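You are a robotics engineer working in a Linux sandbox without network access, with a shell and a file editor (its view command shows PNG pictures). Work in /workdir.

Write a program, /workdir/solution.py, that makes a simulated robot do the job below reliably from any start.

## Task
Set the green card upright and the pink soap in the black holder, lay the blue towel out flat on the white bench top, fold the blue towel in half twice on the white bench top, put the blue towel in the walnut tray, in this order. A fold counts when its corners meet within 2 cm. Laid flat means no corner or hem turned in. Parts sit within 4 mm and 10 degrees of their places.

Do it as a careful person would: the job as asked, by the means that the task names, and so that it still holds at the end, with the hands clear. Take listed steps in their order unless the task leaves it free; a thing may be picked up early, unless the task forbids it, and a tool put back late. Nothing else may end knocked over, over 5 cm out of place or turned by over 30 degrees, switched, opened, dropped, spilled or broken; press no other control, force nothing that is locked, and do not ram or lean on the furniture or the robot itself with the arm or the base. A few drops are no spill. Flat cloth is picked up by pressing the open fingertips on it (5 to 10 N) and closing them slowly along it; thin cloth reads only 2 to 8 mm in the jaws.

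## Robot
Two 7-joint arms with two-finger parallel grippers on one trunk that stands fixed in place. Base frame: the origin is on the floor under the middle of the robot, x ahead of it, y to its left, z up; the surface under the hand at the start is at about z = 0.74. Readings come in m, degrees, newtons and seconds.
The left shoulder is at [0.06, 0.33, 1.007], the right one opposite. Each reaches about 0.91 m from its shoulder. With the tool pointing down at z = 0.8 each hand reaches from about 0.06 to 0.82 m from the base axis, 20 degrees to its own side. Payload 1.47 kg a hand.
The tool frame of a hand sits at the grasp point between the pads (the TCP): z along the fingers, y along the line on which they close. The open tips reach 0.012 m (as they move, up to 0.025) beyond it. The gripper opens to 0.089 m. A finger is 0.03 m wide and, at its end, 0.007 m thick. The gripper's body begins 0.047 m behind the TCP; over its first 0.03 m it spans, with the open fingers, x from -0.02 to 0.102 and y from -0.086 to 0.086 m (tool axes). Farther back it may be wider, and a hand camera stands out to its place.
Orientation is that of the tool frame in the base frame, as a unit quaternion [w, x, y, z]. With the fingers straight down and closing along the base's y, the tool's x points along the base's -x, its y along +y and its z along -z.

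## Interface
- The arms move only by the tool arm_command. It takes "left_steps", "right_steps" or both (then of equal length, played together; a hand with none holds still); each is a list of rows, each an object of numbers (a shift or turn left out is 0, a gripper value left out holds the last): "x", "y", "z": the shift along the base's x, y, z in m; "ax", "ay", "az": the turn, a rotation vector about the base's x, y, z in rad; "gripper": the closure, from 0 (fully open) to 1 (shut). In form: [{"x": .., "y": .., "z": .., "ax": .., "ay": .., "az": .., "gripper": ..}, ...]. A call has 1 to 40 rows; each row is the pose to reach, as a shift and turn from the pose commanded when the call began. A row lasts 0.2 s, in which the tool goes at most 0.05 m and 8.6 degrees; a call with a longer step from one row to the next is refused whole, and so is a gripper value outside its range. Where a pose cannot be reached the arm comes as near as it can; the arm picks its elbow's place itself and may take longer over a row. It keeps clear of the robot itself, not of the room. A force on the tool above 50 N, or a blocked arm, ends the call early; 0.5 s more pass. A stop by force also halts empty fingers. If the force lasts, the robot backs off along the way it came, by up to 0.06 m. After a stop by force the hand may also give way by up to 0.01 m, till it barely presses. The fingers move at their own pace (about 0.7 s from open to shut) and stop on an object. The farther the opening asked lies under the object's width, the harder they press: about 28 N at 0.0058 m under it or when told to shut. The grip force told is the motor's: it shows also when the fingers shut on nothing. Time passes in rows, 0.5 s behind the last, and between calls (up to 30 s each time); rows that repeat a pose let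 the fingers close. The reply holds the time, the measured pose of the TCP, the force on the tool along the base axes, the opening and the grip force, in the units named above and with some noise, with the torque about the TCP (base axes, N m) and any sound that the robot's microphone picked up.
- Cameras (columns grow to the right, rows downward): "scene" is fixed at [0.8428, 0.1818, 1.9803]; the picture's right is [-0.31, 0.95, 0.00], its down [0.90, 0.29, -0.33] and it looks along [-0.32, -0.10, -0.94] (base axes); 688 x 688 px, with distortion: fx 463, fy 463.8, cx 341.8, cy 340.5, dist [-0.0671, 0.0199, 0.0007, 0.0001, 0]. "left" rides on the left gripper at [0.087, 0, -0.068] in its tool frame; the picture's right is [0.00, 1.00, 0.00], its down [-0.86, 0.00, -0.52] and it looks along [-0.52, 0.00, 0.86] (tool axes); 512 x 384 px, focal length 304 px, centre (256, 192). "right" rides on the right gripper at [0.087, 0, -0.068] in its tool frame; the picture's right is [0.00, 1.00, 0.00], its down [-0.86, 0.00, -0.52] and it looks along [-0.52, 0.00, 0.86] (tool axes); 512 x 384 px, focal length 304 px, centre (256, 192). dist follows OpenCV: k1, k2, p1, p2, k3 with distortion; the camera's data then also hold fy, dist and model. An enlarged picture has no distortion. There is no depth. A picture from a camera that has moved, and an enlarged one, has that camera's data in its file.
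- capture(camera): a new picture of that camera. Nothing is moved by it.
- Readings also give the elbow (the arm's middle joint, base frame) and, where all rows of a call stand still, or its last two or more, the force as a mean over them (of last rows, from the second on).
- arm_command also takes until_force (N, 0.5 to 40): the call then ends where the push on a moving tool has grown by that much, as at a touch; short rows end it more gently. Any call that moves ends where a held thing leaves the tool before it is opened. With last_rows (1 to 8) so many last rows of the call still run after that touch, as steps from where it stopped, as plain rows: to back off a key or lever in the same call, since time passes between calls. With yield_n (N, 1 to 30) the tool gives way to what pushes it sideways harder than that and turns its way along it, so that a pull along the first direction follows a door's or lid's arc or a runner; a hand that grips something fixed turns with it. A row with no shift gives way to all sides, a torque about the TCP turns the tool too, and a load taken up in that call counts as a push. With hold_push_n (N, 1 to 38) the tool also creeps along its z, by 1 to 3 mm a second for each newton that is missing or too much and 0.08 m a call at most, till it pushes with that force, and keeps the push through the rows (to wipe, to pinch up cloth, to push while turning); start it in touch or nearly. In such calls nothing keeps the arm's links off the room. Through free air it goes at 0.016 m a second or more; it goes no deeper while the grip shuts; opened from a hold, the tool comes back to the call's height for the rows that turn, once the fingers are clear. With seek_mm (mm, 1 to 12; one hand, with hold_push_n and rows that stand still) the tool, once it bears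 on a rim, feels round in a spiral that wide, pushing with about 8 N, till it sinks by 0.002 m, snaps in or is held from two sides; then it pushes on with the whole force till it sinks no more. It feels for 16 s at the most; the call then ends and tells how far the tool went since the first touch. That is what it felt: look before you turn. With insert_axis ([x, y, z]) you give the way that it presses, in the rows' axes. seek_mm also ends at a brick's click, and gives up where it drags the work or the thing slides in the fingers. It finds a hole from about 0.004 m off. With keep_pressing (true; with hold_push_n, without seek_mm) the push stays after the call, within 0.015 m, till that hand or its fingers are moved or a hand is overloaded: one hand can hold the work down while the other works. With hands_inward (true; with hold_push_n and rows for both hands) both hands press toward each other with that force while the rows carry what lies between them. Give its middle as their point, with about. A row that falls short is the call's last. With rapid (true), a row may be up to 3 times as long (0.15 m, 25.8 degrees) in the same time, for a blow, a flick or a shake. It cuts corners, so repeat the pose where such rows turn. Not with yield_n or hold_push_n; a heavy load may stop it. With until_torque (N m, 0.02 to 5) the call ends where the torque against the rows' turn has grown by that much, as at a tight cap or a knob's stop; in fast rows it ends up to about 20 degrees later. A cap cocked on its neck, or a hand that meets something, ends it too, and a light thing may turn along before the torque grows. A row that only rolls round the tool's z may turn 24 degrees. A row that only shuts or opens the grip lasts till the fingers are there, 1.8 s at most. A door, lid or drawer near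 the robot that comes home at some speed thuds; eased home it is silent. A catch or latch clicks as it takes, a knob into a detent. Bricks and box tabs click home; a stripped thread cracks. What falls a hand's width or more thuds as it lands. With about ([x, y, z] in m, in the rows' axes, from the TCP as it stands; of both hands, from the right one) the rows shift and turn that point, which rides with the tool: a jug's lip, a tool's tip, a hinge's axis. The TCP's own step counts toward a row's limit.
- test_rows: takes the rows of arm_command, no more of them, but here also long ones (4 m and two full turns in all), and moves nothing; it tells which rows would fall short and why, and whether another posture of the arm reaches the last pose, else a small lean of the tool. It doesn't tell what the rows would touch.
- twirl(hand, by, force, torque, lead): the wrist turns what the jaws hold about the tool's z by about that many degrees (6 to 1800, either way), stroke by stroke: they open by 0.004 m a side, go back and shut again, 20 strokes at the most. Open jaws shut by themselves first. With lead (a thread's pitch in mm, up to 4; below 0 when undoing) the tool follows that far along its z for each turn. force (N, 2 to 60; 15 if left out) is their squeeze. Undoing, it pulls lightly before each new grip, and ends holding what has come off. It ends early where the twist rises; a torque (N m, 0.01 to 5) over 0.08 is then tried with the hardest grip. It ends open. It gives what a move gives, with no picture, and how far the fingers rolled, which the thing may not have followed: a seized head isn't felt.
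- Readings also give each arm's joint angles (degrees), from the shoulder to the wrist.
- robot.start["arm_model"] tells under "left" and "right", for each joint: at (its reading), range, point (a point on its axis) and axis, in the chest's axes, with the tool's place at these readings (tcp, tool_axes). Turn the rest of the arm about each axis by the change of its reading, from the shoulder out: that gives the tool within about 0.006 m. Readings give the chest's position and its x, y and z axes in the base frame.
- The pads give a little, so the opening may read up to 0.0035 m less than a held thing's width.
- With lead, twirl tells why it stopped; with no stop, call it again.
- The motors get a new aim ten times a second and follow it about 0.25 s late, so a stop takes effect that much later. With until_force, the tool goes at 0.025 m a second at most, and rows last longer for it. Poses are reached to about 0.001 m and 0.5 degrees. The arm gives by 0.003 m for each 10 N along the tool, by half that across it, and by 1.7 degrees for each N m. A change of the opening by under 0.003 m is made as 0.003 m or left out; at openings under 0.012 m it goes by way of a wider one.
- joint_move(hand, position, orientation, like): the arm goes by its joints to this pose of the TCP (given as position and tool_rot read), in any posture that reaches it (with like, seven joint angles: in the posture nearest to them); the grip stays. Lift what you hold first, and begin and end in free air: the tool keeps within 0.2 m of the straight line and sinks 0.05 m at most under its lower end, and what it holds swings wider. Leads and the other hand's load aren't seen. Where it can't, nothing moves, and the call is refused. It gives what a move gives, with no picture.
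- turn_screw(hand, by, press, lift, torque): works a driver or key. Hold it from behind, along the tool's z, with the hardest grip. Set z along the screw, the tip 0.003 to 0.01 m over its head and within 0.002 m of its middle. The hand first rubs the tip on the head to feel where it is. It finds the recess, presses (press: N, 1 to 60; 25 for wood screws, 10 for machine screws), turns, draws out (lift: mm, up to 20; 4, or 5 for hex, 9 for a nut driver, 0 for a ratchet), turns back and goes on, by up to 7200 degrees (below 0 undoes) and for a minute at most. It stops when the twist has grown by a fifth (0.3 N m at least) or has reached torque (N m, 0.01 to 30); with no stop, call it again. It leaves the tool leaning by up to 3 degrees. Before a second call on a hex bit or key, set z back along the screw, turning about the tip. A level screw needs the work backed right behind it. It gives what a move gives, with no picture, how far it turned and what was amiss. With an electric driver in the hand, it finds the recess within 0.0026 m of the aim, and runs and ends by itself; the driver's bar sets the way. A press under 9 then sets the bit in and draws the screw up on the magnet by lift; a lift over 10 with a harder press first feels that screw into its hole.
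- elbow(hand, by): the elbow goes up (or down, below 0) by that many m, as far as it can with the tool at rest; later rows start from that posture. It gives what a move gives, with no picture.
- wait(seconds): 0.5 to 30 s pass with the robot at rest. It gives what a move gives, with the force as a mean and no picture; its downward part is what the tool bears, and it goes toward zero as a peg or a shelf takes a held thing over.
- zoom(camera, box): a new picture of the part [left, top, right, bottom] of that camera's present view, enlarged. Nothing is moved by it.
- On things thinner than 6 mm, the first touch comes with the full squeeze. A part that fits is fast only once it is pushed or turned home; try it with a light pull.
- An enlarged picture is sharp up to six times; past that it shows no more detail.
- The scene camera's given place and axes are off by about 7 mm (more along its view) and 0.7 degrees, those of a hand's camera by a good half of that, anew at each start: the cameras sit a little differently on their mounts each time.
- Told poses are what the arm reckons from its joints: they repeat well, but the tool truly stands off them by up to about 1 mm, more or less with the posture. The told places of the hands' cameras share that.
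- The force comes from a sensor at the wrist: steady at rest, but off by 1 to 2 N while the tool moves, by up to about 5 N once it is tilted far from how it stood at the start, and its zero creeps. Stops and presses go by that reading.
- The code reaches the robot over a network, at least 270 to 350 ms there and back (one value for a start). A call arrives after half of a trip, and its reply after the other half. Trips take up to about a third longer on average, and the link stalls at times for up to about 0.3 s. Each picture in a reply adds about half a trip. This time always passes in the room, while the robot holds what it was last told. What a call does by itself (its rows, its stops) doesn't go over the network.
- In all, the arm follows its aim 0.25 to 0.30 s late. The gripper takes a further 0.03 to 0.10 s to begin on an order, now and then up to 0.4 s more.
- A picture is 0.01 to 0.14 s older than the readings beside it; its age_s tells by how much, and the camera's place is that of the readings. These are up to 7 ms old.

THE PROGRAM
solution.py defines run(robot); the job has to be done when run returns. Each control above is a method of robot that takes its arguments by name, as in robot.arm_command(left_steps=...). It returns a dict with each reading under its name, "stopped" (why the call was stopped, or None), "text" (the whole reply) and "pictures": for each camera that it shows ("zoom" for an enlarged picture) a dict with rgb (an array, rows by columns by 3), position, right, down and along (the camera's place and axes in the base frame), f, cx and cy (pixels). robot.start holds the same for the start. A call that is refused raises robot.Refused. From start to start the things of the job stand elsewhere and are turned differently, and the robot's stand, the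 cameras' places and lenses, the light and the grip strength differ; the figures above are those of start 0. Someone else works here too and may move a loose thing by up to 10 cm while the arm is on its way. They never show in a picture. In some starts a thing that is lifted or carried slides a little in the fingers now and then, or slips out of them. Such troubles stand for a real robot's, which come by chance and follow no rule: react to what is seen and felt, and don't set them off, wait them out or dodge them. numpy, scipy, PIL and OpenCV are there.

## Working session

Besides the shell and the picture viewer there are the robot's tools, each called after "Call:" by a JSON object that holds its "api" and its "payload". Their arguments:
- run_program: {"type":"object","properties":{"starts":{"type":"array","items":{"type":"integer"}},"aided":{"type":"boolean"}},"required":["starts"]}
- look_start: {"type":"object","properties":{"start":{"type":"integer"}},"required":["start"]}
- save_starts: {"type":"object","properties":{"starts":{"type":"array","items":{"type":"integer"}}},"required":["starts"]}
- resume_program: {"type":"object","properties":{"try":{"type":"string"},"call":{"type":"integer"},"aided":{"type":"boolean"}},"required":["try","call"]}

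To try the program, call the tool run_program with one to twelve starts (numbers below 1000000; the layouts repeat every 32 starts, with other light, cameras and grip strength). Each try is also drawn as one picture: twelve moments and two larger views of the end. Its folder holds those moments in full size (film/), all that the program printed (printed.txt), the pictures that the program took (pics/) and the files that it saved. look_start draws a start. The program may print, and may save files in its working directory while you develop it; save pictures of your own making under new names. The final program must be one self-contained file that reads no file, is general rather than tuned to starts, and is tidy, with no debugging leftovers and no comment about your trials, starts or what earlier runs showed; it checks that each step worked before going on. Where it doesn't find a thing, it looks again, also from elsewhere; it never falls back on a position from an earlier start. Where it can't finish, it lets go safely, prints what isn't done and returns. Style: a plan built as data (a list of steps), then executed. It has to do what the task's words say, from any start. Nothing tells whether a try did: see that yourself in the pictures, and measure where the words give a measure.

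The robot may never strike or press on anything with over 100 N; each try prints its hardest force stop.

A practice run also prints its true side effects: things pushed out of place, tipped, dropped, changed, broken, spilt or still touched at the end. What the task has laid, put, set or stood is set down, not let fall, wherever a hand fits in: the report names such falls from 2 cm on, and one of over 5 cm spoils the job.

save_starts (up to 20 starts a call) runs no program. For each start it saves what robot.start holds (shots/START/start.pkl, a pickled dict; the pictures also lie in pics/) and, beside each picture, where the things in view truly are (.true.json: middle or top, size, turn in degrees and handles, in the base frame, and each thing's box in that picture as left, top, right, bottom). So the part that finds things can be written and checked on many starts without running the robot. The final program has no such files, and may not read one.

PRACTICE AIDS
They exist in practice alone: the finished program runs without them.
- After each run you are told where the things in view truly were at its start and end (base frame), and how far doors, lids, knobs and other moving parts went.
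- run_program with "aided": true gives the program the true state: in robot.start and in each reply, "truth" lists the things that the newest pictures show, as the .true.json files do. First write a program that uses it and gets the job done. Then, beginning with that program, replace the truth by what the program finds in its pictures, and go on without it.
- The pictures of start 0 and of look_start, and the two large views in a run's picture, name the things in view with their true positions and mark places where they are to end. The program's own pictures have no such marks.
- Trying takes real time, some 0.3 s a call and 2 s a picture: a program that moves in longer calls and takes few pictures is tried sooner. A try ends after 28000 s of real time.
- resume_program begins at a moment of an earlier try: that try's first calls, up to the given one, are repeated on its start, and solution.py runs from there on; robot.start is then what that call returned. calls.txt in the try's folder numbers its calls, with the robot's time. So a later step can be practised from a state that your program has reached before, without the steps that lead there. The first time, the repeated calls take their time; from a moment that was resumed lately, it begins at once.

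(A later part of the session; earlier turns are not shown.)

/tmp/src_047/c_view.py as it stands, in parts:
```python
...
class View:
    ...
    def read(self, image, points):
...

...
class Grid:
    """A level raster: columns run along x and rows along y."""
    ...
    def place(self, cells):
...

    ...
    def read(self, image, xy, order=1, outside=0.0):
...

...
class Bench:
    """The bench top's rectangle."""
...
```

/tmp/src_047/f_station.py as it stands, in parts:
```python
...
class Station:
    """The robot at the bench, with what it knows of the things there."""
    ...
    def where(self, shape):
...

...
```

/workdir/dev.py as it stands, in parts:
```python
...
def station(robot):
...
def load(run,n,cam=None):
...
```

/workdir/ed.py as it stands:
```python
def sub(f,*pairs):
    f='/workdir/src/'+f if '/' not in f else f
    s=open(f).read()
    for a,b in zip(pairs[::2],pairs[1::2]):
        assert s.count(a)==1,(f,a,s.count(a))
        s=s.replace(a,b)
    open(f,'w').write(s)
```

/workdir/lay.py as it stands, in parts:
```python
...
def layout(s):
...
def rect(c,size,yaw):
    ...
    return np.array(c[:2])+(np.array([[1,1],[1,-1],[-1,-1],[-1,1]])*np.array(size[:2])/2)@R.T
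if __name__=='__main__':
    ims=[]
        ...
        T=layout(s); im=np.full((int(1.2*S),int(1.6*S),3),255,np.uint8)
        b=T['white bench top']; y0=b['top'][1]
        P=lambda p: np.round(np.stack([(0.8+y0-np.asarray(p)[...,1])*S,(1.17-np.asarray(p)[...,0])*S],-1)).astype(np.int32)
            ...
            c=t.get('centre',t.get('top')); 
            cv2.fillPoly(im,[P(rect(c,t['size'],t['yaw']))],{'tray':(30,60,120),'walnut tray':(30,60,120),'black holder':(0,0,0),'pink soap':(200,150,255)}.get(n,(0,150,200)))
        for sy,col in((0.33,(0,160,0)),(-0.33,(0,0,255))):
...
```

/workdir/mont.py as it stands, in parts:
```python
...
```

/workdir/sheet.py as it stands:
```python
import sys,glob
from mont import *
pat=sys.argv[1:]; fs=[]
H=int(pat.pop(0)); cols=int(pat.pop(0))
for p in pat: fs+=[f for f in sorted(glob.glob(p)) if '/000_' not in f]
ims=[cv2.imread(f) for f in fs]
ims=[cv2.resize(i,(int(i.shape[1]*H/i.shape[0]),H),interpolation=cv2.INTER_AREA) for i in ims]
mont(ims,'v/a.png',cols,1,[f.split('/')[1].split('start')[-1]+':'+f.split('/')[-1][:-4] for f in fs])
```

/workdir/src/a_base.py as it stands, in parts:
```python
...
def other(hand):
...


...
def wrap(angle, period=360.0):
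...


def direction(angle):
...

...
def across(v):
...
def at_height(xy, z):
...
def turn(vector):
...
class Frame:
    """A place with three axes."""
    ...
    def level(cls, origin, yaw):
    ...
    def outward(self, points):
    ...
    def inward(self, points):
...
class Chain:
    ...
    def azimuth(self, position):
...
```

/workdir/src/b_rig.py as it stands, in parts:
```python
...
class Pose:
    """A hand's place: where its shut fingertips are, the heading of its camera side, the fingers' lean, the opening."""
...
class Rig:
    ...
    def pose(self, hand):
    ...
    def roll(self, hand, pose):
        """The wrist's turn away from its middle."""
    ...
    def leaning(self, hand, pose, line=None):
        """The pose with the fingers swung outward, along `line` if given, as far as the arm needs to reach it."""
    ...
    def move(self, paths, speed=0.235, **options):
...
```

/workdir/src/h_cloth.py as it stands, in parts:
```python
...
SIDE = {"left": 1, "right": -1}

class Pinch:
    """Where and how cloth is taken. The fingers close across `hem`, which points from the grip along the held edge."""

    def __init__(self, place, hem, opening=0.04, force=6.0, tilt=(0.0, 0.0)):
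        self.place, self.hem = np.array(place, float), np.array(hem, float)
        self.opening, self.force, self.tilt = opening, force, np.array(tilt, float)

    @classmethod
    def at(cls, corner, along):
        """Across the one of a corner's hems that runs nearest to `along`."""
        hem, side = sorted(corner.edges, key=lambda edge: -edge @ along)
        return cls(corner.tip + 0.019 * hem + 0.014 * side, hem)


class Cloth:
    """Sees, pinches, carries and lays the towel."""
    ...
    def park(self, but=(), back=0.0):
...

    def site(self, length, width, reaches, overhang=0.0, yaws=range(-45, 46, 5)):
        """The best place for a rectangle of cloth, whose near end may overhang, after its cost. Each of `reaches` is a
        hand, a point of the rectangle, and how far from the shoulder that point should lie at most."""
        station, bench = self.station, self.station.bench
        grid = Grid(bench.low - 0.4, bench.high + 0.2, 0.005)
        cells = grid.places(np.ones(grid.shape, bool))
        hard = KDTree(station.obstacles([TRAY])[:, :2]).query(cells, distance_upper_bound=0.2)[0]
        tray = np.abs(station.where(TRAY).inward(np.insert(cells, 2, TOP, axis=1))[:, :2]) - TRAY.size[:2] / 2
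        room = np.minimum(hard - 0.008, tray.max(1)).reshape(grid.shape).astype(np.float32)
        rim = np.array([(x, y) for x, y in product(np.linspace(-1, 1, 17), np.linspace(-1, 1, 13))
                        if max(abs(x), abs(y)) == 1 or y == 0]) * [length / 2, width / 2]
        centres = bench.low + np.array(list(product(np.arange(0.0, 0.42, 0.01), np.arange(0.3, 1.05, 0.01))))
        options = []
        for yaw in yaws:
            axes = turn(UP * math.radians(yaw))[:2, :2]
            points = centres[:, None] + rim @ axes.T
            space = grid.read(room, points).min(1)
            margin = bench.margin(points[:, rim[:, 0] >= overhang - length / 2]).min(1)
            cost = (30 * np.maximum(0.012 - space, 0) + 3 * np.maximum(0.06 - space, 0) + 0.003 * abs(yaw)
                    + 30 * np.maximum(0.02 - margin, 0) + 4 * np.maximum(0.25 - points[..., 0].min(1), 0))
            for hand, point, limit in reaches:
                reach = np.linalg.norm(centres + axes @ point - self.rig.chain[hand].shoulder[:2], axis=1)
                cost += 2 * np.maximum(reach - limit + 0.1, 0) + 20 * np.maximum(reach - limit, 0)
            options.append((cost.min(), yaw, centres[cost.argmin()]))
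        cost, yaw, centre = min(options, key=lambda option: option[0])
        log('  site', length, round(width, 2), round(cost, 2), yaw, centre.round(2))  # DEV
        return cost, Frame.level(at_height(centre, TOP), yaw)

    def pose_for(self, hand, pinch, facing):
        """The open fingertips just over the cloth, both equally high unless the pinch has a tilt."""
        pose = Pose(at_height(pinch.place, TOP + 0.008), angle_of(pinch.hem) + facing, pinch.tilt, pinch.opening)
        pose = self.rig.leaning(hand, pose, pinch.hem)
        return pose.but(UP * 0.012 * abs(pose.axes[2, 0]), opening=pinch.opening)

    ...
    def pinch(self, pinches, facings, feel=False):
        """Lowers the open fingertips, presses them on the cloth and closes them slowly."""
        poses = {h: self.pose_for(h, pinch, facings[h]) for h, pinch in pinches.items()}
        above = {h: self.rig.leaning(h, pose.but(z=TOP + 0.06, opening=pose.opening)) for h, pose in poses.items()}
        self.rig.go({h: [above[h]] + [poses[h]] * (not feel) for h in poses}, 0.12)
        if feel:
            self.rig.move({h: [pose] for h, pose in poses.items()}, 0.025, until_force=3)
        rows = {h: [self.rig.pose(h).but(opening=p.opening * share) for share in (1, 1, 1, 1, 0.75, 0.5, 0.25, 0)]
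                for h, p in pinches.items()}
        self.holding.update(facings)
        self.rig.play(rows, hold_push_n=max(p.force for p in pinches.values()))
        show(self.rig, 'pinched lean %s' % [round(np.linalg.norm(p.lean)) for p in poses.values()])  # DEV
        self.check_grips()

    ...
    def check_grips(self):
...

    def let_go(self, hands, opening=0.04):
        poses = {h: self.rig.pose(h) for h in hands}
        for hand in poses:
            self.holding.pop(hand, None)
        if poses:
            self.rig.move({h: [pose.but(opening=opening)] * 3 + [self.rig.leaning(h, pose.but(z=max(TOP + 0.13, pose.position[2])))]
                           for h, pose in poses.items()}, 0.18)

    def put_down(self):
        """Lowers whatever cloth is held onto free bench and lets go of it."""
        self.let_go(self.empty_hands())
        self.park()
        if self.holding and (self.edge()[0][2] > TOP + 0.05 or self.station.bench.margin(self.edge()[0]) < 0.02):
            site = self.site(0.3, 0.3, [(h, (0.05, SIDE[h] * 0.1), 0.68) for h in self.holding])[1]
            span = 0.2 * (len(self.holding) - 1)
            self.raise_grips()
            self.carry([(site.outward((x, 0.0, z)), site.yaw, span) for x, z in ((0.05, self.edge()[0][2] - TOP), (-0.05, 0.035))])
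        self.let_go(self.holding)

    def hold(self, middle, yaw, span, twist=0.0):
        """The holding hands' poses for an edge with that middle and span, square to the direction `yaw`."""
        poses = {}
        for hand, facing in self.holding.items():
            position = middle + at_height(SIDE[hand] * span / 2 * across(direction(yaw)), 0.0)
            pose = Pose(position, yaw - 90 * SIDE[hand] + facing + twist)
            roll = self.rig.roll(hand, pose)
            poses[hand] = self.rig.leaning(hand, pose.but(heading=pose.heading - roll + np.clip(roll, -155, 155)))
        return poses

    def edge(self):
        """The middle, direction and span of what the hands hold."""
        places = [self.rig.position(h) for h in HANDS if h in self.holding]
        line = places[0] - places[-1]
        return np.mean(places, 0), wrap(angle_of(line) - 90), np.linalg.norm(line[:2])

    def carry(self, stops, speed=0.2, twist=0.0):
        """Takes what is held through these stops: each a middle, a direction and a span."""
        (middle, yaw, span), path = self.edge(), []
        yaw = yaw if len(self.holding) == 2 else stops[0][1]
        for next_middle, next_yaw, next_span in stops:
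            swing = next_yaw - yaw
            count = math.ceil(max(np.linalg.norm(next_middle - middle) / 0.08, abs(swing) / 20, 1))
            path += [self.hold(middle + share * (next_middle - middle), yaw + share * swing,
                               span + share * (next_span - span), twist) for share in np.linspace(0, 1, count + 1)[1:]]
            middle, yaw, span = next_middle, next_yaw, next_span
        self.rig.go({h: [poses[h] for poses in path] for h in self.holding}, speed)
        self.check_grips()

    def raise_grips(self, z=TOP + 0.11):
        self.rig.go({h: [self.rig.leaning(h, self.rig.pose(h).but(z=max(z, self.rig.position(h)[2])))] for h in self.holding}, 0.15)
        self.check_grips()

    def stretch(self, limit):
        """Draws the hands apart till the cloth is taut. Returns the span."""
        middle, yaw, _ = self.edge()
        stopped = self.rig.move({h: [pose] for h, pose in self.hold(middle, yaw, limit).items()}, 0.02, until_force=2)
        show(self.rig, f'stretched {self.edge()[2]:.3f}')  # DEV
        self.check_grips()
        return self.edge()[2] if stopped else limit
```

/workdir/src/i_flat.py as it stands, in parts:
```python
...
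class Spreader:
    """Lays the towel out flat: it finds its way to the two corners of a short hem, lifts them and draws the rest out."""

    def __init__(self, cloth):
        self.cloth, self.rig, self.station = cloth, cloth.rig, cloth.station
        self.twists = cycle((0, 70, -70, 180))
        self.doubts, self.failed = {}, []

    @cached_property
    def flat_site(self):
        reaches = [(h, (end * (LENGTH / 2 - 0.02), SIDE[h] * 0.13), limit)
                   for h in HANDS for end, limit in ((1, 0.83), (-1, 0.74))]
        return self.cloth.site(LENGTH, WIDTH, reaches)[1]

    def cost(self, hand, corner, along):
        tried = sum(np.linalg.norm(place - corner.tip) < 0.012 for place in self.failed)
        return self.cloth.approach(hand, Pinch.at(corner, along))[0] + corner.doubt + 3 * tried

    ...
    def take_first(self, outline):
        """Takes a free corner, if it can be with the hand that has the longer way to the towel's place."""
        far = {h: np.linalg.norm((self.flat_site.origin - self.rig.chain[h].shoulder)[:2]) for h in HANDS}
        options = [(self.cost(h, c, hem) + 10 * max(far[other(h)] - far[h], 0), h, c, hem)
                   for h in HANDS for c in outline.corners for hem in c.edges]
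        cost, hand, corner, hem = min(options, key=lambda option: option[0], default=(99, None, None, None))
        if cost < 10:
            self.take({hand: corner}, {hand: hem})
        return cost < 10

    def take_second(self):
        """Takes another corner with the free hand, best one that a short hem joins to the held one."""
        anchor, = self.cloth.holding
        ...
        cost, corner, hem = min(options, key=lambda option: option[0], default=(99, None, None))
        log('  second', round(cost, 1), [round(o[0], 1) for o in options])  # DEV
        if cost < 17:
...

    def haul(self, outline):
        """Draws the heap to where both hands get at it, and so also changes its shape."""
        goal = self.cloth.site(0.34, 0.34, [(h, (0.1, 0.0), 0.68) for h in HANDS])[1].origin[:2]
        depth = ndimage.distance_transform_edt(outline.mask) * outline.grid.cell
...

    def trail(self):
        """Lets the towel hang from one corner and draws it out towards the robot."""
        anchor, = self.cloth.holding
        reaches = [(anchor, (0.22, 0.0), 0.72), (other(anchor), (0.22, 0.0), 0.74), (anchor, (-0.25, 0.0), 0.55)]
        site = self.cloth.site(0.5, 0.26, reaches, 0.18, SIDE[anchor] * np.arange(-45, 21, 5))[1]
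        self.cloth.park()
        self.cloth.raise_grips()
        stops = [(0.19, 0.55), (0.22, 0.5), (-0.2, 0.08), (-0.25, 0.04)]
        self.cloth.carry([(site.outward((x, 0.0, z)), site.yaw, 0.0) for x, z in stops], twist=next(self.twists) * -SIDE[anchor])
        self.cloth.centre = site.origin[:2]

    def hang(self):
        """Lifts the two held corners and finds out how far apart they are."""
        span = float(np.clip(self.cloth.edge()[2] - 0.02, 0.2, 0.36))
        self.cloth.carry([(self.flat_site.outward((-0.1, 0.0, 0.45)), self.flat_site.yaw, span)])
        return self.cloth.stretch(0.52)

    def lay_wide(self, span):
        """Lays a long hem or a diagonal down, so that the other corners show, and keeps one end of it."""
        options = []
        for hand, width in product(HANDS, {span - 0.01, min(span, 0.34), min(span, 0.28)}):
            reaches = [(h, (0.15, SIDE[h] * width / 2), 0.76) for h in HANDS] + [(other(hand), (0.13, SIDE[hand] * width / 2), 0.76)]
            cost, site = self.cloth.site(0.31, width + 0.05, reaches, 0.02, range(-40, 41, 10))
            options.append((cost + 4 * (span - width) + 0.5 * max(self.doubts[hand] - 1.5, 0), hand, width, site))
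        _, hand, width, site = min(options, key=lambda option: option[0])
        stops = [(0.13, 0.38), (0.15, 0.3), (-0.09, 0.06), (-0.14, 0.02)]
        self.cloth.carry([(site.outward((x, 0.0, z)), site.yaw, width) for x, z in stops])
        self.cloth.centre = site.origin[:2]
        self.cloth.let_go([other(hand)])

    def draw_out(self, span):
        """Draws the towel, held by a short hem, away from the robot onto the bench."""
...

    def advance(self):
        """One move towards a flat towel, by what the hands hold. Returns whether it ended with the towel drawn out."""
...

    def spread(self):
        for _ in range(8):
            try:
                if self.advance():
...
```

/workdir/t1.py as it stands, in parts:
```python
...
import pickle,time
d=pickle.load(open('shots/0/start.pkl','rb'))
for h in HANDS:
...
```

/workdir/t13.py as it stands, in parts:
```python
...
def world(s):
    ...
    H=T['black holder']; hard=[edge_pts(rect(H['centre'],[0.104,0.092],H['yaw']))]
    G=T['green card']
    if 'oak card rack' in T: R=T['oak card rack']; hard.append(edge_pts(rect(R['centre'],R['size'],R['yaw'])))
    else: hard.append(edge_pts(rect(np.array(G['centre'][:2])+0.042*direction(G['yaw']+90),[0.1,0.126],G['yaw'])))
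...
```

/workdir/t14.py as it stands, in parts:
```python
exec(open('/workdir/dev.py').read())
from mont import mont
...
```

```bash
cd /workdir; ls runs/048_start57/pics/*.png | tail -1; ls runs/048_start41/pics/*.png | tail -1; python3 sheet.py 560 3 $(ls runs/048_start57/pics/*.png | tail -1) $(ls runs/048_start41/pics/*.png | tail -1) $(ls runs/048_start35/pics/*.png | tail -1); sed -n 59,84p runs/048_start35/calls.txt | cut -c1-120
```

```text
runs/048_start57/pics/117_zoom.png
runs/048_start41/pics/233_zoom.png
59 124.1 s capture
60 124.8 s zoom
61 130.5 s arm_command
62 130.9 s zoom
63 133.0 s arm_command
64 136.5 s arm_command
65 139.0 s arm_command
66 140.5 s arm_command
67 149.6 s arm_command
68 153.8 s arm_command
69 154.2 s zoom
70 158.9 s arm_command
71 159.3 s zoom
72 162.2 s arm_command
73 165.9 s arm_command
74 167.6 s arm_command
75 172.7 s arm_command
76 181.7 s arm_command
77 186.7 s arm_command
78 189.4 s arm_command
79 191.9 s arm_command
80 197.7 s arm_command
81 200.4 s arm_command
82 204.9 s arm_command
83 205.3 s zoom
84 206.0 s zoom
```

View /workdir/v/a.png

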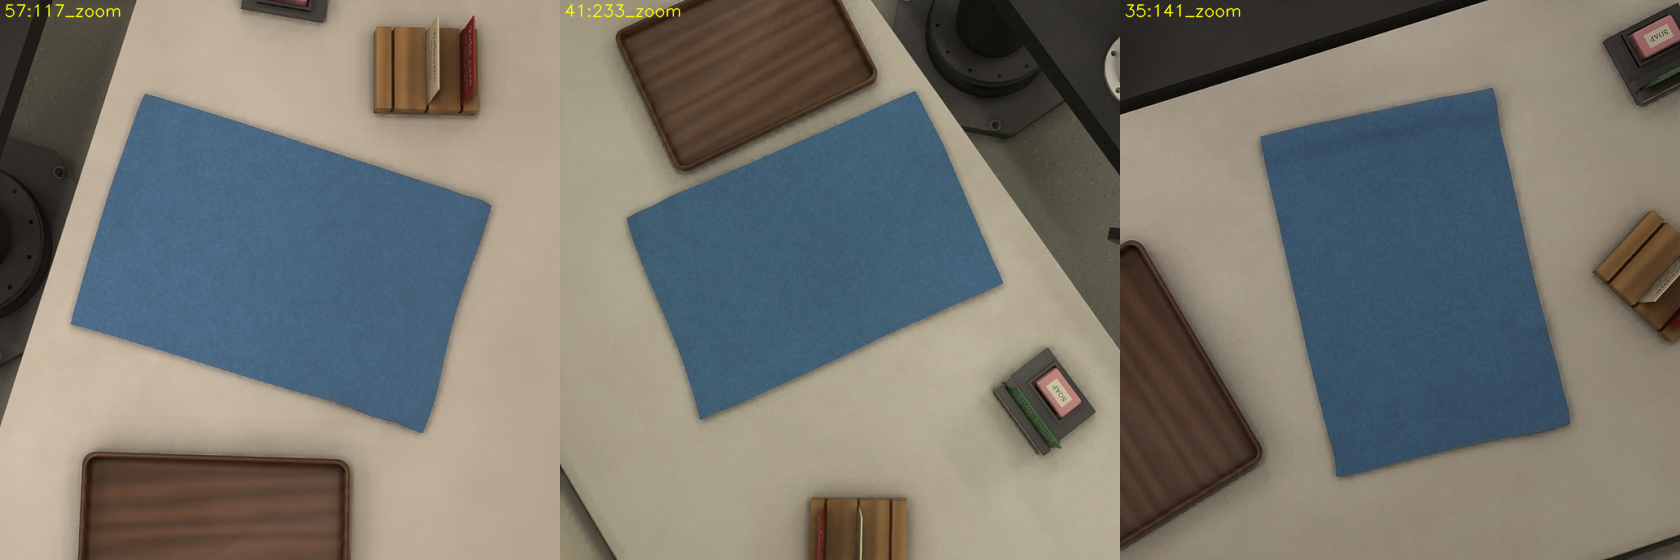

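```bash
cd /workdir; cat > e1.py <<'EOF'
from ed import sub
s=open('src/h_cloth.py').read()
a=s.index('    def site(self'); b=s.index('    def pose_for')
s=s[:a]+s[b:]
a=s.index('    def hold(self'); b=s.index('    def edge(self')
s=s[:a]+s[b:]
a=s.index('    def carry(self'); b=s.index('    def raise_grips')
s=s[:a]+'''    def path(self, stops, twist=0.0):
        """The holding hands' poses through these stops: each a middle, a direction and a span of the held edge."""
        middle, yaw, span = self.edge()
        last, line = np.r_[middle, yaw if len(self.holding) == 2 else stops[0][1], span], []
        for index, (middle, yaw, span) in enumerate(stops):
            stop = np.r_[middle, yaw, span]
            count = math.ceil(max(np.linalg.norm((stop - last)[:3]) / 0.085, abs(stop[3] - last[3]) / 20, 1))
            line += [(last + share * (stop - last), (1 - share) * (index == 0)) for share in np.linspace(0, 1, count + 1)[1:]]
            last = stop
        paths = {}
        for hand, facing in self.holding.items():
            places = [stop[:3] + at_height(SIDE[hand] * stop[4] / 2 * across(direction(stop[3])), 0.0) for stop, _ in line]
            azimuths = np.array([self.rig.chain[hand].azimuth(place) for place in places])
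            rolls = np.array([stop[3] for stop, _ in line]) - 90 * SIDE[hand] + facing + twist - azimuths
            rolls = np.unwrap(np.r_[self.rig.roll(hand, self.rig.pose(hand)), rolls], period=360)
            rolls = np.clip(rolls[1:] + (rolls[0] - rolls[1]) * np.array([lag for _, lag in line]), -160, 160)
            paths[hand] = [self.rig.leaning(hand, Pose(*pose)) for pose in zip(places, azimuths + rolls)]
        return paths

    def carry(self, site, stops, span=0.0, twist=0.0):
        """Takes the held edge along a site's middle line, through stops given by their place along it and height."""
        self.rig.go(self.path([(site.outward((x, 0.0, z)), wrap(site.yaw, 180), span) for x, z in stops], twist), 0.22)
        self.check_grips()

'''+s[b:]
s=s.replace('''        stopped = self.rig.move({h: [pose] for h, pose in self.hold(middle, yaw, limit).items()}, 0.02, until_force=2)''','''        stopped = self.rig.move(self.path([(middle, yaw, limit)]), 0.025, until_force=2)''')
s=s.replace('''            site = self.site(0.3, 0.3, [(h, (0.05, SIDE[h] * 0.1), 0.68) for h in self.holding])[1]
            span = 0.2 * (len(self.holding) - 1)
            self.raise_grips()
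            self.carry([(site.outward((x, 0.0, z)), site.yaw, span) for x, z in ((0.05, self.edge()[0][2] - TOP), (-0.05, 0.035))])
''','''            site = Room(self.station).site(0.34, 0.3, [(h, (0.1, SIDE[h] * 0.1), 0.7) for h in self.holding])[1]
            self.raise_grips()
            self.carry(site, [(-0.05, 0.35), (0.1, 0.035)], 0.2 * (len(self.holding) - 1))
''')
s=s.replace('''opening=0.04, force=6.0, tilt''','''opening=0.05, force=8.0, tilt''').replace('0.019 * hem + 0.014 * side','0.019 * hem + 0.021 * side')
s=s.replace('for share in (1, 1, 1, 1, 0.75, 0.5, 0.25, 0)]','for share in (1, 1, 1, 1, 0.67, 0.33, 0)]').replace('def let_go(self, hands, opening=0.04)','def let_go(self, hands, opening=0.05)')
s=s.replace('''class Pinch:
''','''class Room:
    """The free part of the bench."""

    def __init__(self, station):
        self.bench = station.bench
        self.shoulders = {h: chain.shoulder[:2] for h, chain in station.rig.chain.items()}
        self.grid = grid = Grid(self.bench.low - 0.4, self.bench.high + 0.3, 0.004)
        cells = np.insert(grid.places(np.ones(grid.shape, bool)), 2, TOP, axis=1)
        taken = KDTree(np.vstack([station.clutter, (9, 9)])).query(cells[:, :2], distance_upper_bound=0.02)[0] < 0.01
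        for shape, extra in ((HOLDER, 0.006), (TRAY, 0.0)):
            taken |= np.all(np.abs(station.where(shape).inward(cells)[:, :2]) < shape.size[:2] / 2 + extra, axis=1)
        taken = ndimage.binary_fill_holes(taken.reshape(grid.shape))
        self.space = (ndimage.distance_transform_edt(~taken) - ndimage.distance_transform_edt(taken)) * grid.cell

    def apart(self, places):
        """How far the arms, seen from above, keep from each other with the hands at these places."""
        gaps = []
        for hand in HANDS:
            arm, point = places[hand] - self.shoulders[hand], places[other(hand)] - self.shoulders[hand]
            share = np.clip(np.sum(arm * point, 1) / np.sum(arm * arm, 1), 0.0, 1.0)
            crossed = (SIDE[hand] * (arm[:, 0] * point[:, 1] - arm[:, 1] * point[:, 0]) > 0) & (share < 1)
            gaps.append(np.linalg.norm(point - share[:, None] * arm, axis=1) * np.where(crossed, -1, 1))
        return np.min(gaps, axis=0)

    def site(self, length, width, reaches, pairs=(), overhang=0.0, yaws=range(-45, 46, 5)):
        """The best place for a rectangle of cloth, whose back end may overhang, after its cost.

        Each of `reaches` is a hand, a point of the rectangle and how far from the shoulder that may lie at most;
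        each of `pairs` gives points at which the two hands have to be at once."""
        patch = np.array(list(product(np.linspace(-0.5, 0.5, 15), np.linspace(-0.5, 0.5, 9)))) * [length, width]
        centres = self.bench.low + np.array(list(product(np.arange(0.08, 0.42, 0.01), np.arange(0.3, 1.05, 0.01))))
        centres = centres[self.grid.read(self.space, centres) > min(0.1, 0.5 * self.grid.read(self.space, centres).max())]
        options = []
        for yaw in yaws:
            axes = turn(UP * math.radians(yaw))[:2, :2]
            points = centres[:, None] + patch @ axes.T
            space = self.grid.read(self.space, points).min(1)
            margin = self.bench.margin(points[:, patch[:, 0] >= overhang - length / 2]).min(1)
            cost = (100 * np.maximum(0.008 - space, 0) + 3 * np.maximum(0.06 - space, 0) + 0.002 * abs(wrap(yaw, 180))
                    + 100 * np.maximum(0.015 - margin, 0) + 3 * np.maximum(0.05 - margin, 0)
                    + 4 * np.maximum(0.29 - points[..., 0].min(1), 0))
            for hand, point, limit in reaches:
                reach = np.linalg.norm(centres + axes @ point - self.shoulders[hand], axis=1)
                cost += 2 * np.maximum(reach - limit + 0.1, 0) + 25 * np.maximum(reach - limit, 0)
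            for pair in pairs:
                cost += 15 * np.maximum(0.2 - self.apart({h: centres + axes @ point for h, point in pair.items()}), 0)
            options.append((cost.min(), yaw, centres[cost.argmin()]))
        cost, yaw, centre = min(options, key=lambda option: option[0])
        return cost, Frame.level(at_height(centre, TOP), yaw)


class Pinch:
''')
open('src/h_cloth.py','w').write(s)

s=open('src/i_flat.py').read()
a=s.index('    @cached_property\n    def flat_site'); b=s.index('    def cost(self')
s=s[:a]+'''    def choose_site(self):
        self.room = Room(self.station)
        reaches = [(h, (end * (LENGTH / 2 - 0.04), SIDE[h] * 0.13), limit) for h in HANDS for end, limit in ((1, 0.82), (-1, 0.72))]
        cost, self.site = self.room.site(LENGTH, WIDTH, reaches)
        log('  flat site', round(cost, 2), self.site.origin[:2].round(2), round(self.site.yaw))  # DEV

    def trail_site(self, anchor):
        """Where one hand can draw the towel out behind it so that the other gets at its corners, after the cost."""
        free = other(anchor)
        reaches = [(anchor, (0.21, 0.0), 0.68), (anchor, (-0.25, 0.0), 0.8), (free, (0.2, 0.0), 0.76), (free, (0.02, 0.0), 0.72)]
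        pairs = [{anchor: (-0.25, 0.0), free: point} for point in ((0.02, 0.06), (0.02, -0.06), (0.2, 0.0))]
        return self.room.site(0.52, 0.24, reaches, pairs, 0.09, range(-180, 180, 10))

    def wide_site(self, span):
        """Where the hands can lay a long edge: the hand that keeps hold, the way they go, their span, the site."""
        options = []
        for anchor, way, width in product(HANDS, (-1, 1), {min(span - 0.01, limit) for limit in (0.27, 0.34, 0.42)}):
            corner = (-0.12 * way, SIDE[anchor] * (width / 2 if span < 0.44 else width / 4))
            reaches = [(h, (0.14 * x, SIDE[h] * width / 2), 0.77) for h in HANDS for x in (-1, 1)] + [(other(anchor), corner, 0.74)]
            pair = {anchor: (0.14 * way, SIDE[anchor] * width / 2), other(anchor): corner}
            cost, site = self.room.site(0.31, width + 0.04, reaches, [pair], yaws=range(-50, 51, 10))
            options.append((cost + 4 * (span - width) + 0.5 * max(self.doubts[anchor] - 1.5, 0), anchor, way, width, site))
        log('  wide site', [round(float(x), 2) if not isinstance(x, (str, Frame)) else x for x in min(options, key=lambda option: option[0])[:4]])  # DEV
        return min(options, key=lambda option: option[0])[1:]

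'''+s[b:]
a=s.index('    def trail(self'); b=s.index('    def advance(self')
s=s[:a]+'''    def trail(self):
        """Lets the towel hang from one corner and draws it out over the bench."""
        anchor, = self.cloth.holding
        site = self.trail_site(anchor)[1]
        self.cloth.park()
        self.cloth.raise_grips()
        self.cloth.carry(site, [(0.21, 0.55), (0.2, 0.5), (-0.2, 0.08), (-0.25, 0.04)], twist=next(self.twists) * -SIDE[anchor])
        self.cloth.centre = site.origin[:2]

    def hang(self):
        """Lifts the two held corners and finds out how far apart they are."""
        start = max(-0.29, 0.2 - self.site.origin[0])
        self.cloth.carry(self.site, [(-0.1, 0.3), (start, 0.46)], float(np.clip(self.cloth.edge()[2] - 0.02, 0.2, 0.36)))
        return self.cloth.stretch(0.5)

    def lay_wide(self, span):
        """Lays a long hem or a diagonal down, so that the other corners show, and keeps one end of it."""
        anchor, way, width, site = self.wide_site(span)
        self.cloth.carry(site, [(-0.14 * way, 0.37), (-0.14 * way, 0.3), (0.09 * way, 0.06), (0.14 * way, 0.022)], width)
        self.cloth.centre = site.origin[:2]
        self.cloth.let_go([other(anchor)])

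    def draw_out(self, span):
        """Draws the towel, held by a short hem, away from the robot onto the bench; its lower hem meets the top trailing."""
        start, end = self.site.inward(self.cloth.edge()[0])[0], LENGTH / 2 - 0.04
        stops = [(start + 0.01, 0.43), (start + 0.12, 0.395), (start + 0.2, 0.33), (end - 0.05, 0.06), (end, 0.02)]
        self.cloth.carry(self.site, stops, span - 0.006)
        self.cloth.let_go(HANDS)
        self.cloth.centre = self.site.origin[:2]

'''+s[b:]
s=s.replace('''        far = {h: np.linalg.norm((self.flat_site.origin - self.rig.chain[h].shoulder)[:2]) for h in HANDS}
        options = [(self.cost(h, c, hem) + 10 * max(far[other(h)] - far[h], 0), h, c, hem)''','''        trails = {h: self.trail_site(h)[0] for h in HANDS}
        options = [(self.cost(h, c, hem) + 2 * (trails[h] - min(trails.values())), h, c, hem)''')
s=s.replace('''"""Takes a free corner, if it can be with the hand that has the longer way to the towel's place."""''','''"""Takes a free corner, if there is one."""''')
s=s.replace('self.cloth.site(0.34, 0.34,','self.room.site(0.34, 0.3,').replace('''        self.doubts, self.failed = {}, []
''','''        self.doubts, self.failed = {}, []
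        self.room = self.site = None
''').replace('''    def spread(self):
''','''    def spread(self):
        self.choose_site()
''').replace('[round(o[0], 1) for o in options]','np.round([o[0] for o in options], 1)')
open('src/i_flat.py','w').write(s)
EOF
python3 e1.py
cat > t15.py <<'EOF'
exec(open('/workdir/dev.py').read())
from lay import layout, rect
import sys
def log(*a): pass
START=pickle.load(open('shots/0/start.pkl','rb'))
class FakeRobot:
    class Refused(Exception): pass
    def __init__(s): s.start=dict(START)
def fake(s):
    T=layout(s); st=Station.__new__(Station); st.rig=Rig(FakeRobot()); st.eyes=None
    st.bench=Bench.__new__(Bench); st.bench.low=np.array(T['white bench top']['top'][:2])-Bench.SIZE/2
    tr=T.get('walnut tray') or T['tray']; c=tr.get('centre',tr.get('top')); H=T['black holder']; G=T['green card']
    st.things={HOLDER:Frame.level(at_height(H['centre'],TOP),H['yaw']),TRAY:Frame.level(at_height(c,TOP),tr['yaw'] if abs(wrap(tr['yaw'],180))<45 else tr['yaw']+90)}
    rc=np.array(G['centre'][:2])+0.042*direction(G['yaw']+90)
    if 'oak card rack' in T: rc=T['oak card rack']['centre']
    st.clutter=Frame.level(at_height(rc,TOP),G['yaw']).outward([(x,y,0) for x in np.arange(-0.05,0.051,0.006) for y in np.arange(-0.063,0.064,0.006)])[:,:2]
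    st.held={}; st.pinching={}; st.heap=np.zeros((0,2)); return st
def canvas(st,S=190):
    im=np.full((int(1.1*S),int(1.5*S),3),255,np.uint8); y0=st.bench.low[1]+0.695
    P=lambda p: np.round(np.stack([(0.75+y0-np.asarray(p)[...,1])*S,(1.07-np.asarray(p)[...,0])*S],-1)).astype(np.int32)
    cv2.fillPoly(im,[P(rect(st.bench.low+Bench.SIZE/2,Bench.SIZE,0))],(225,225,225))
    for sh,col in((HOLDER,(0,0,0)),(TRAY,(30,60,120))): cv2.fillPoly(im,[P(rect(st.things[sh].origin,sh.size,st.things[sh].yaw))],col)
    cv2.fillPoly(im,[cv2.convexHull(P(st.clutter))],(0,150,200))
    for sy,col in((0.33,(0,160,0)),(-0.33,(0,0,255))): cv2.circle(im,tuple(P([0.06,sy]).tolist()),4,col,-1)
    cv2.rectangle(im,(0,0),(im.shape[1]-1,im.shape[0]-1),(0,0,0),1); return im,P
def save(ims):
    ims+=[ims[0]*0]*(-len(ims)%6); cv2.imwrite('v/a.png',np.vstack([np.hstack(ims[i:i+6]) for i in range(0,len(ims),6)]))
if __name__=='__main__':
    ims=[]
    for s in range(32):
        st=fake(s); t=time.time(); S=Spreader(Cloth(st)); S.choose_site(); S.doubts={h:0 for h in HANDS}
        im,P=canvas(st); cv2.polylines(im,[P(rect(S.site.origin,(LENGTH,WIDTH),S.site.yaw))],True,(255,120,0),1); txt=f'{s}'
        for h,col in(('left',(0,160,0)),('right',(0,0,255))):
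            c,f=S.trail_site(h); a,b=P(f.outward([(0.22,0,0),(-0.25,0,0)])).tolist(); cv2.arrowedLine(im,a,b,col,1,cv2.LINE_AA); txt+=' %.1f'%c
        for span,col in((0.40,(200,0,200)),):
            an,way,w,f=S.wide_site(span); cv2.polylines(im,[P(rect(f.origin,(0.28,w),f.yaw))],True,col,1); cv2.circle(im,P(f.outward((0.14*way,SIDE[an]*w/2,0))).tolist(),4,col,-1)
        cv2.putText(im,txt+' t%.1f'%(time.time()-t),(2,12),0,0.45,(0,0,0),1); ims.append(im)
    save(ims)
EOF
python3 t15.py
```

```text
(no output)
```

View /workdir/v/a.png

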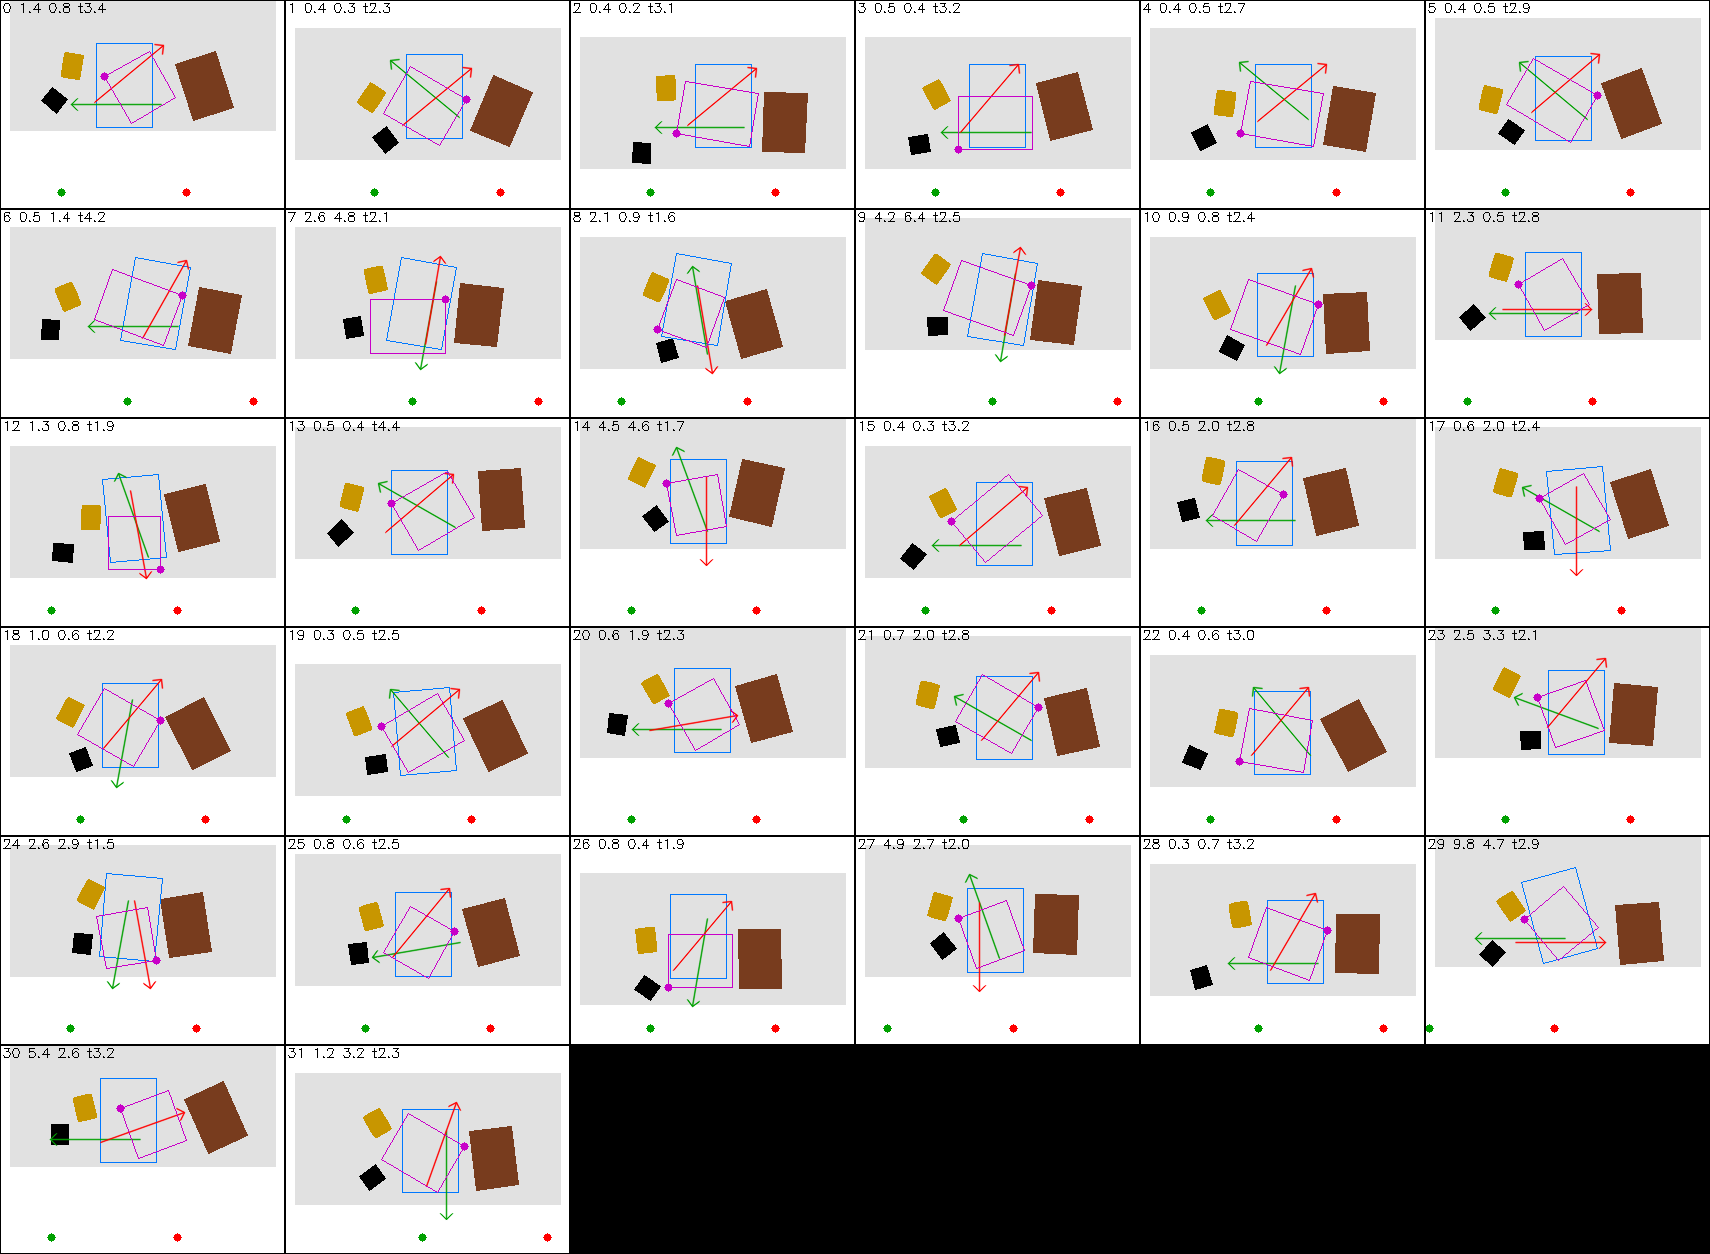

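```bash
cd /workdir; ls runs | tr '\n' ' ' | cut -c1-900; echo; for r in $(ls -d runs/02[5-9]_* runs/03[0-3]_* 2>/dev/null); do grep -l "apinch" $r/solution.py; done
```

```text
002_start1 004_start0 005_start0 006_start15 006_start22 006_start5 007_start15 007_start4 008_start15 009_start15 010_start15 011_start15 012_start15 013_start15 014_start15 015_start15 016_start15 017_start15 018_start15 019_start15 020_start15 021_start15 022_start15 023_start15 024_start15 025_start15 026_start15 027_start15 028_start15 029_start15 030_start15 031_start15 032_start15 033_start15 034_start15 035_start15 036_start15 037_start15 038_start15 039_start15 039_start19 039_start22 039_start4 040_start20 040_start22 040_start26 041_start19 041_start2 041_start25 042_start32 042_start33 042_start34 042_start37 042_start40 042_start41 042_start55 042_start56 042_start57 042_start58 042_start61 042_start62 043_start34 043_start37 043_start41 043_start61 044_start34 044_start37 044_start50 044_start61 045_start34 045_start37 045_start50 045_start61 046_start34 046_start41 046_sta

runs/033_start15/solution.py
```

```bash
cd /workdir; for r in 025 036 037 038; do echo "=== $r"; cat runs/${r}_start15/solution.py | cut -c1-260; grep -E "offs|variant|pinched" runs/${r}_start15/log.txt | sed -E 's/F=\[[^]]*\] //g; s/ +/ /g' | cut -c1-150; done
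```

```text
=== 025
exec(open('/workdir/dev.py').read())
def run(robot):
    rig=Rig(robot); rig.call('capture',camera='scene'); C=tc(rig)[:,:2]
    v=variant()
    F,op,tilt,gap,short,zend,peak,endlean=[(8,0.05,14,0.008,0.04,0.775,0.35,0)][v]
    d=unit(C[0]-C[1]); e=-across(d) # toward crease
    src={'left':C[1]+e*0.022,'right':C[1]+e*0.195}; W=np.linalg.norm(C[0]-C[1])
    P={h:Pose(at_height(s+d*(op/2-gap),0.757),angle_of(e)+(180 if h=='left' else 0),d*tilt) for h,s in src.items()}
    rig.move({'left':[Pose([0.5,0.25,0.9],0,opening=op)],'right':[Pose([0.27,-0.1,0.9],180,opening=op)]})
    rig.move({h:[p.but(z=0.85),p] for h,p in P.items()}); show(rig,'above'); log(rig.state['text'][:200])
    press_close(rig,P,F,op)
    way={}
    for h,p in P.items():
        pts,ts=arc(rig.position(h)[:2],src[h]+d*(W-short),0.745,zend,peak)
        way[h]=[p.but(position=q,lean=d*(tilt*(1-t)+endlean*t)) for q,t in zip(pts,ts)]
    rig.move(way,speed=0.15); show(rig,'over'); log(rig.state['text'][:200]); look(rig,0.2)
    rig.move({h:[rig.pose(h).but(opening=0.04),rig.pose(h).but(z=0.88)] for h in P},speed=0.2); show(rig,'released')
    rig.move({'left':[Pose([0.4,0.3,0.95],0)],'right':[Pose([0.27,-0.42,0.95],135)]})
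    log('spread',spread(look(rig,0.15)))
variant 0
[126.0 rt63] pinched l: p=[0.458 0.102 0.745] o=0.0069 r: p=[0.286 0.113 0.744] o=0.0069
=== 036
exec(open('/workdir/dev.py').read())
def run(robot):
    rig=Rig(robot); rig.call('capture',camera='scene'); o0=offs(rig,0)
    v=variant(); h='right'
    op,tilt,gap,F,zc,zend=[(0.06,14,0.008,8,0.785,0.772),(0.06,14,0.008,8,0.83,0.772),(0.05,20,0.008,5,0.785,0.772)][v]
    ctr=np.array([0.367,0.063]); TC=np.array([0.525,-0.443]); rot=14+2
    edge,d=np.array([0.367,-0.009]),direction(88)
    p=at_height(edge+d*(op/2-gap),0.768); P=Pose(p,near_heading(rig,h,p,angle_of(d)+90),d*tilt)
    rig.move({h:[P.but(z=0.85,opening=op),P]}); w=0.018
    apinch(rig,{h:P},d,op,w,F)
    g=rig.position(h)[:2]; dst=TC+rot2(rot)@(g-ctr); d2=rot2(rot)@d; hd=P.heading+rot
    mid=dst+d2*0.26
    rig.move({h:[P.but(position=at_height(g-d*0.03,0.765)),Pose(at_height(mid,zc),hd,d2*tilt),Pose(at_height(dst+d2*0.08,zc),hd,d2*tilt)]},speed=0.12); rig.call('capture',camera=h); offs(rig,rot)
    rig.move({h:[Pose(at_height(dst,zend),hd,d2*tilt)]},speed=0.1)
    show(rig,'down'); Q=rig.pose(h); D=at_height(d2,0);  rig.call('capture',camera=h); offs(rig,rot)
    rig.move({h:[Q.but(opening=w+(op-w)*s,shift=-D*(op-w)*s/2) for s in (0.33,0.67,1)]+[Q.but(z=0.88,shift=-D*(op-w)/2)]},speed=0.2)
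    rig.move({'right':[Pose([0.25,-0.62,0.95],hd)]})
    look(rig,0.18); o1=offs(rig,rot); log('change',(o1-o0).round(0).tolist())
 offs [[5, -12], [7, 0], [-6, 1], [-6, 11]] ang -2 spread 0.0255 open 0.26 top 0.786 centre [0.368, 0.065, 0.752]
variant 2
[142.3 rt24] pinched l: p=[0.4 0.4 0.95] o=0.04 r: p=[0.37 0.032 0.754] o=0.014
 offs [[6, -20], [8, 17], [-6, 0], [-8, 3]] ang 17 spread 0.0369 open 0.25 top 0.807 centre [0.5, -0.352, 0.764]
 offs [[6, -21], [8, 19], [-6, 0], [-8, 3]] ang 17 spread 0.04 open 0.25 top 0.802 centre [0.522, -0.426, 0.766]
 offs [[8, -25], [6, 21], [-6, 1], [-8, 3]] ang 16 spread 0.0465 open 0.26 top 0.798 centre [0.523, -0.43, 0.764]
=== 037
exec(open('/workdir/dev.py').read())
def run(robot):
    rig=Rig(robot); rig.call('capture',camera='scene'); o0=offs(rig,0)
    v=variant(); h='right'
    V=[[(0.08,14,0.008,10,0.83),(0.06,14,0.008,8,0.83),(0.07,0,-0.004,12,0.83)],[(0.089,20,0.012,10,0.83),(0.07,25,0.015,12,0.83),(0.07,10,0.008,16,0.83)]][v]
    for op,tilt,gap,F,zc in V:
        Q=np.array(truth(rig,'blue towel')['corners'])[:,:2]; Q=Q[np.argsort(Q[:,1])[:2]]; edge=Q.mean(0); d=across(unit(Q[0]-Q[1])); d*=np.sign(d[1])
        log('V',op,tilt,gap,F,zc)
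        p=at_height(edge+d*(op/2-gap),0.772); P=Pose(p,near_heading(rig,h,p,angle_of(d)+90),d*tilt)
        rig.move({h:[P.but(z=0.85,opening=op),P]}); w=0.02
        apinch(rig,{h:P},d,op,w,F)
        g=rig.position(h)[:2]
        rig.move({h:[P.but(position=at_height(g,zc)),P.but(position=at_height(g-d*0.03,zc))]},speed=0.12); rig.call('capture',camera=h); offs(rig,0)
        rig.move({h:[P.but(position=at_height(g-d*0.09,0.765))]},speed=0.1)
        show(rig,'down'); Q=rig.pose(h); D=at_height(d,0)
        rig.move({h:[Q.but(opening=w+(op-w)*s,shift=-D*(op-w)*s/2) for s in (0.33,0.67,1)]+[Q.but(z=0.88,shift=-D*(op-w)/2)]},speed=0.2)
        rig.call('capture',camera=h); o1=offs(rig,0); log('change',(o1-o0).round(0).tolist()); o0=o1
 offs [[5, -12], [7, 0], [-6, 1], [-6, 11]] ang -2 spread 0.0255 open 0.26 top 0.786 centre [0.368, 0.065, 0.752]
variant 0
[142.8 rt22] pinched l: p=[0.4 0.4 0.95] o=0.04 r: p=[0.374 0.063 0.749] o=0.0164
 offs [[0, -12], [10, -1], [-3, 2], [-7, 10]] ang -2 spread 0.0228 open 0.15 top 0.86 centre [0.369, 0.036, 0.803]
 offs [[1, -16], [11, 3], [-3, 4], [-10, 9]] ang 0 spread 0.0273 open 0.25 top 0.786 centre [0.369, -0.016, 0.753]
[156.2 rt66] pinched l: p=[0.4 0.4 0.95] o=0.04 r: p=[ 0.372 -0.038 0.75 ] o=0.0144
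 offs [[-1, -17], [12, 8], [-3, 2], [-9, 6]] ang -1 spread 0.0273 open 0.18 top 0.854 centre [0.373, -0.054, 0.789]
 offs [[2, -20], [11, 11], [-3, 5], [-11, 4]] ang -3 spread 0.0326 open 0.26 top 0.787 centre [0.374, -0.095, 0.754]
[169.0 rt114] pinched l: p=[0.399 0.4 0.95 ] o=0.04 r: p=[ 0.379 -0.102 0.752] o=0.0209
 offs [[-2, 7], [12, -2], [-2, -2], [-7, -2]] ang -4 spread 0.0191 open 0.15 top 0.862 centre [0.373, -0.123, 0.802]
 offs [[5, -31], [8, 19], [-3, 10], [-10, 3]] ang -6 spread 0.0496 open 0.27 top 0.779 centre [0.372, -0.175, 0.754]
=== 038
exec(open('/workdir/dev.py').read())
def run(robot):
    rig=Rig(robot); rig.call('capture',camera='scene'); o0=offs(rig,0)
    v=variant(); h='right'
    V=[[(0.08,14,0.008,10,0.83),(0.06,14,0.008,8,0.83),(0.07,0,-0.004,12,0.83)],[(0.089,20,0.012,10,0.83),(0.07,25,0.015,12,0.83),(0.07,10,0.008,16,0.83)]][v]
    for op,tilt,gap,F,zc in V:
        Q=np.array(truth(rig,'blue towel')['corners'])[:,:2]; Q=Q[np.argsort(Q[:,1])[:2]]; edge=Q.mean(0); d=across(unit(Q[0]-Q[1])); d*=np.sign(d[1])
        log('V',op,tilt,gap,F,zc)
        p=at_height(edge+d*(op/2-gap),0.772); P=Pose(p,near_heading(rig,h,p,angle_of(d)+90),d*tilt)
        rig.move({h:[P.but(z=0.85,opening=op),P]}); w=0.02
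        apinch(rig,{h:P},d,op,w,F)
        g=rig.position(h)[:2]
        rig.move({h:[P.but(position=at_height(g,zc)),P.but(position=at_height(g-d*0.03,zc))]},speed=0.12); rig.call('capture',camera=h); offs(rig,0)
        rig.move({h:[P.but(position=at_height(g-d*0.09,0.765))]},speed=0.1)
        show(rig,'down'); Q=rig.pose(h); D=at_height(d,0)
        rig.move({h:[Q.but(opening=w+(op-w)*s,shift=-D*(op-w)*s/2) for s in (0.33,0.67,1)]+[Q.but(z=0.88,shift=-D*(op-w)/2)]},speed=0.2)
        rig.call('capture',camera=h); o1=offs(rig,0); log('change',(o1-o0).round(0).tolist()); o0=o1
 offs [[5, -12], [7, 0], [-6, 1], [-6, 11]] ang -2 spread 0.0255 open 0.26 top 0.786 centre [0.368, 0.065, 0.752]
variant 1
[142.3 rt18] pinched l: p=[0.4 0.4 0.95] o=0.04 r: p=[0.374 0.069 0.75 ] o=0.0181
 offs [[2, -18], [10, 11], [-4, -1], [-8, 8]] ang 2 spread 0.0298 open 0.18 top 0.855 centre [0.367, 0.049, 0.789]
 offs [[5, -22], [9, 17], [-7, 3], [-7, 2]] ang 2 spread 0.0401 open 0.27 top 0.785 centre [0.366, 0.009, 0.755]
[155.8 rt54] pinched l: p=[0.4 0.4 0.95] o=0.04 r: p=[ 0.37 -0.002 0.748] o=0.0183
 offs [[0, -27], [13, 20], [-5, 7], [-8, 0]] ang 4 spread 0.049 open 0.2 top 0.859 centre [0.367, -0.024, 0.792]
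 offs [[4, -31], [11, 24], [-6, 9], [-9, -2]] ang 5 spread 0.055 open 0.27 top 0.785 centre [0.369, -0.065, 0.755]
[169.1 rt89] pinched l: p=[0.4 0.4 0.95] o=0.04 r: p=[ 0.376 -0.078 0.749] o=0.0172
 offs [[2, -22], [13, 19], [-5, 6], [-9, -3]] ang 5 spread 0.0428 open 0.18 top 0.868 centre [0.373, -0.103, 0.797]
 offs [[4, -31], [11, 26], [-6, 9], [-9, -4]] ang 7 spread 0.057 open 0.27 top 0.787 centre [0.38, -0.148, 0.755]
```

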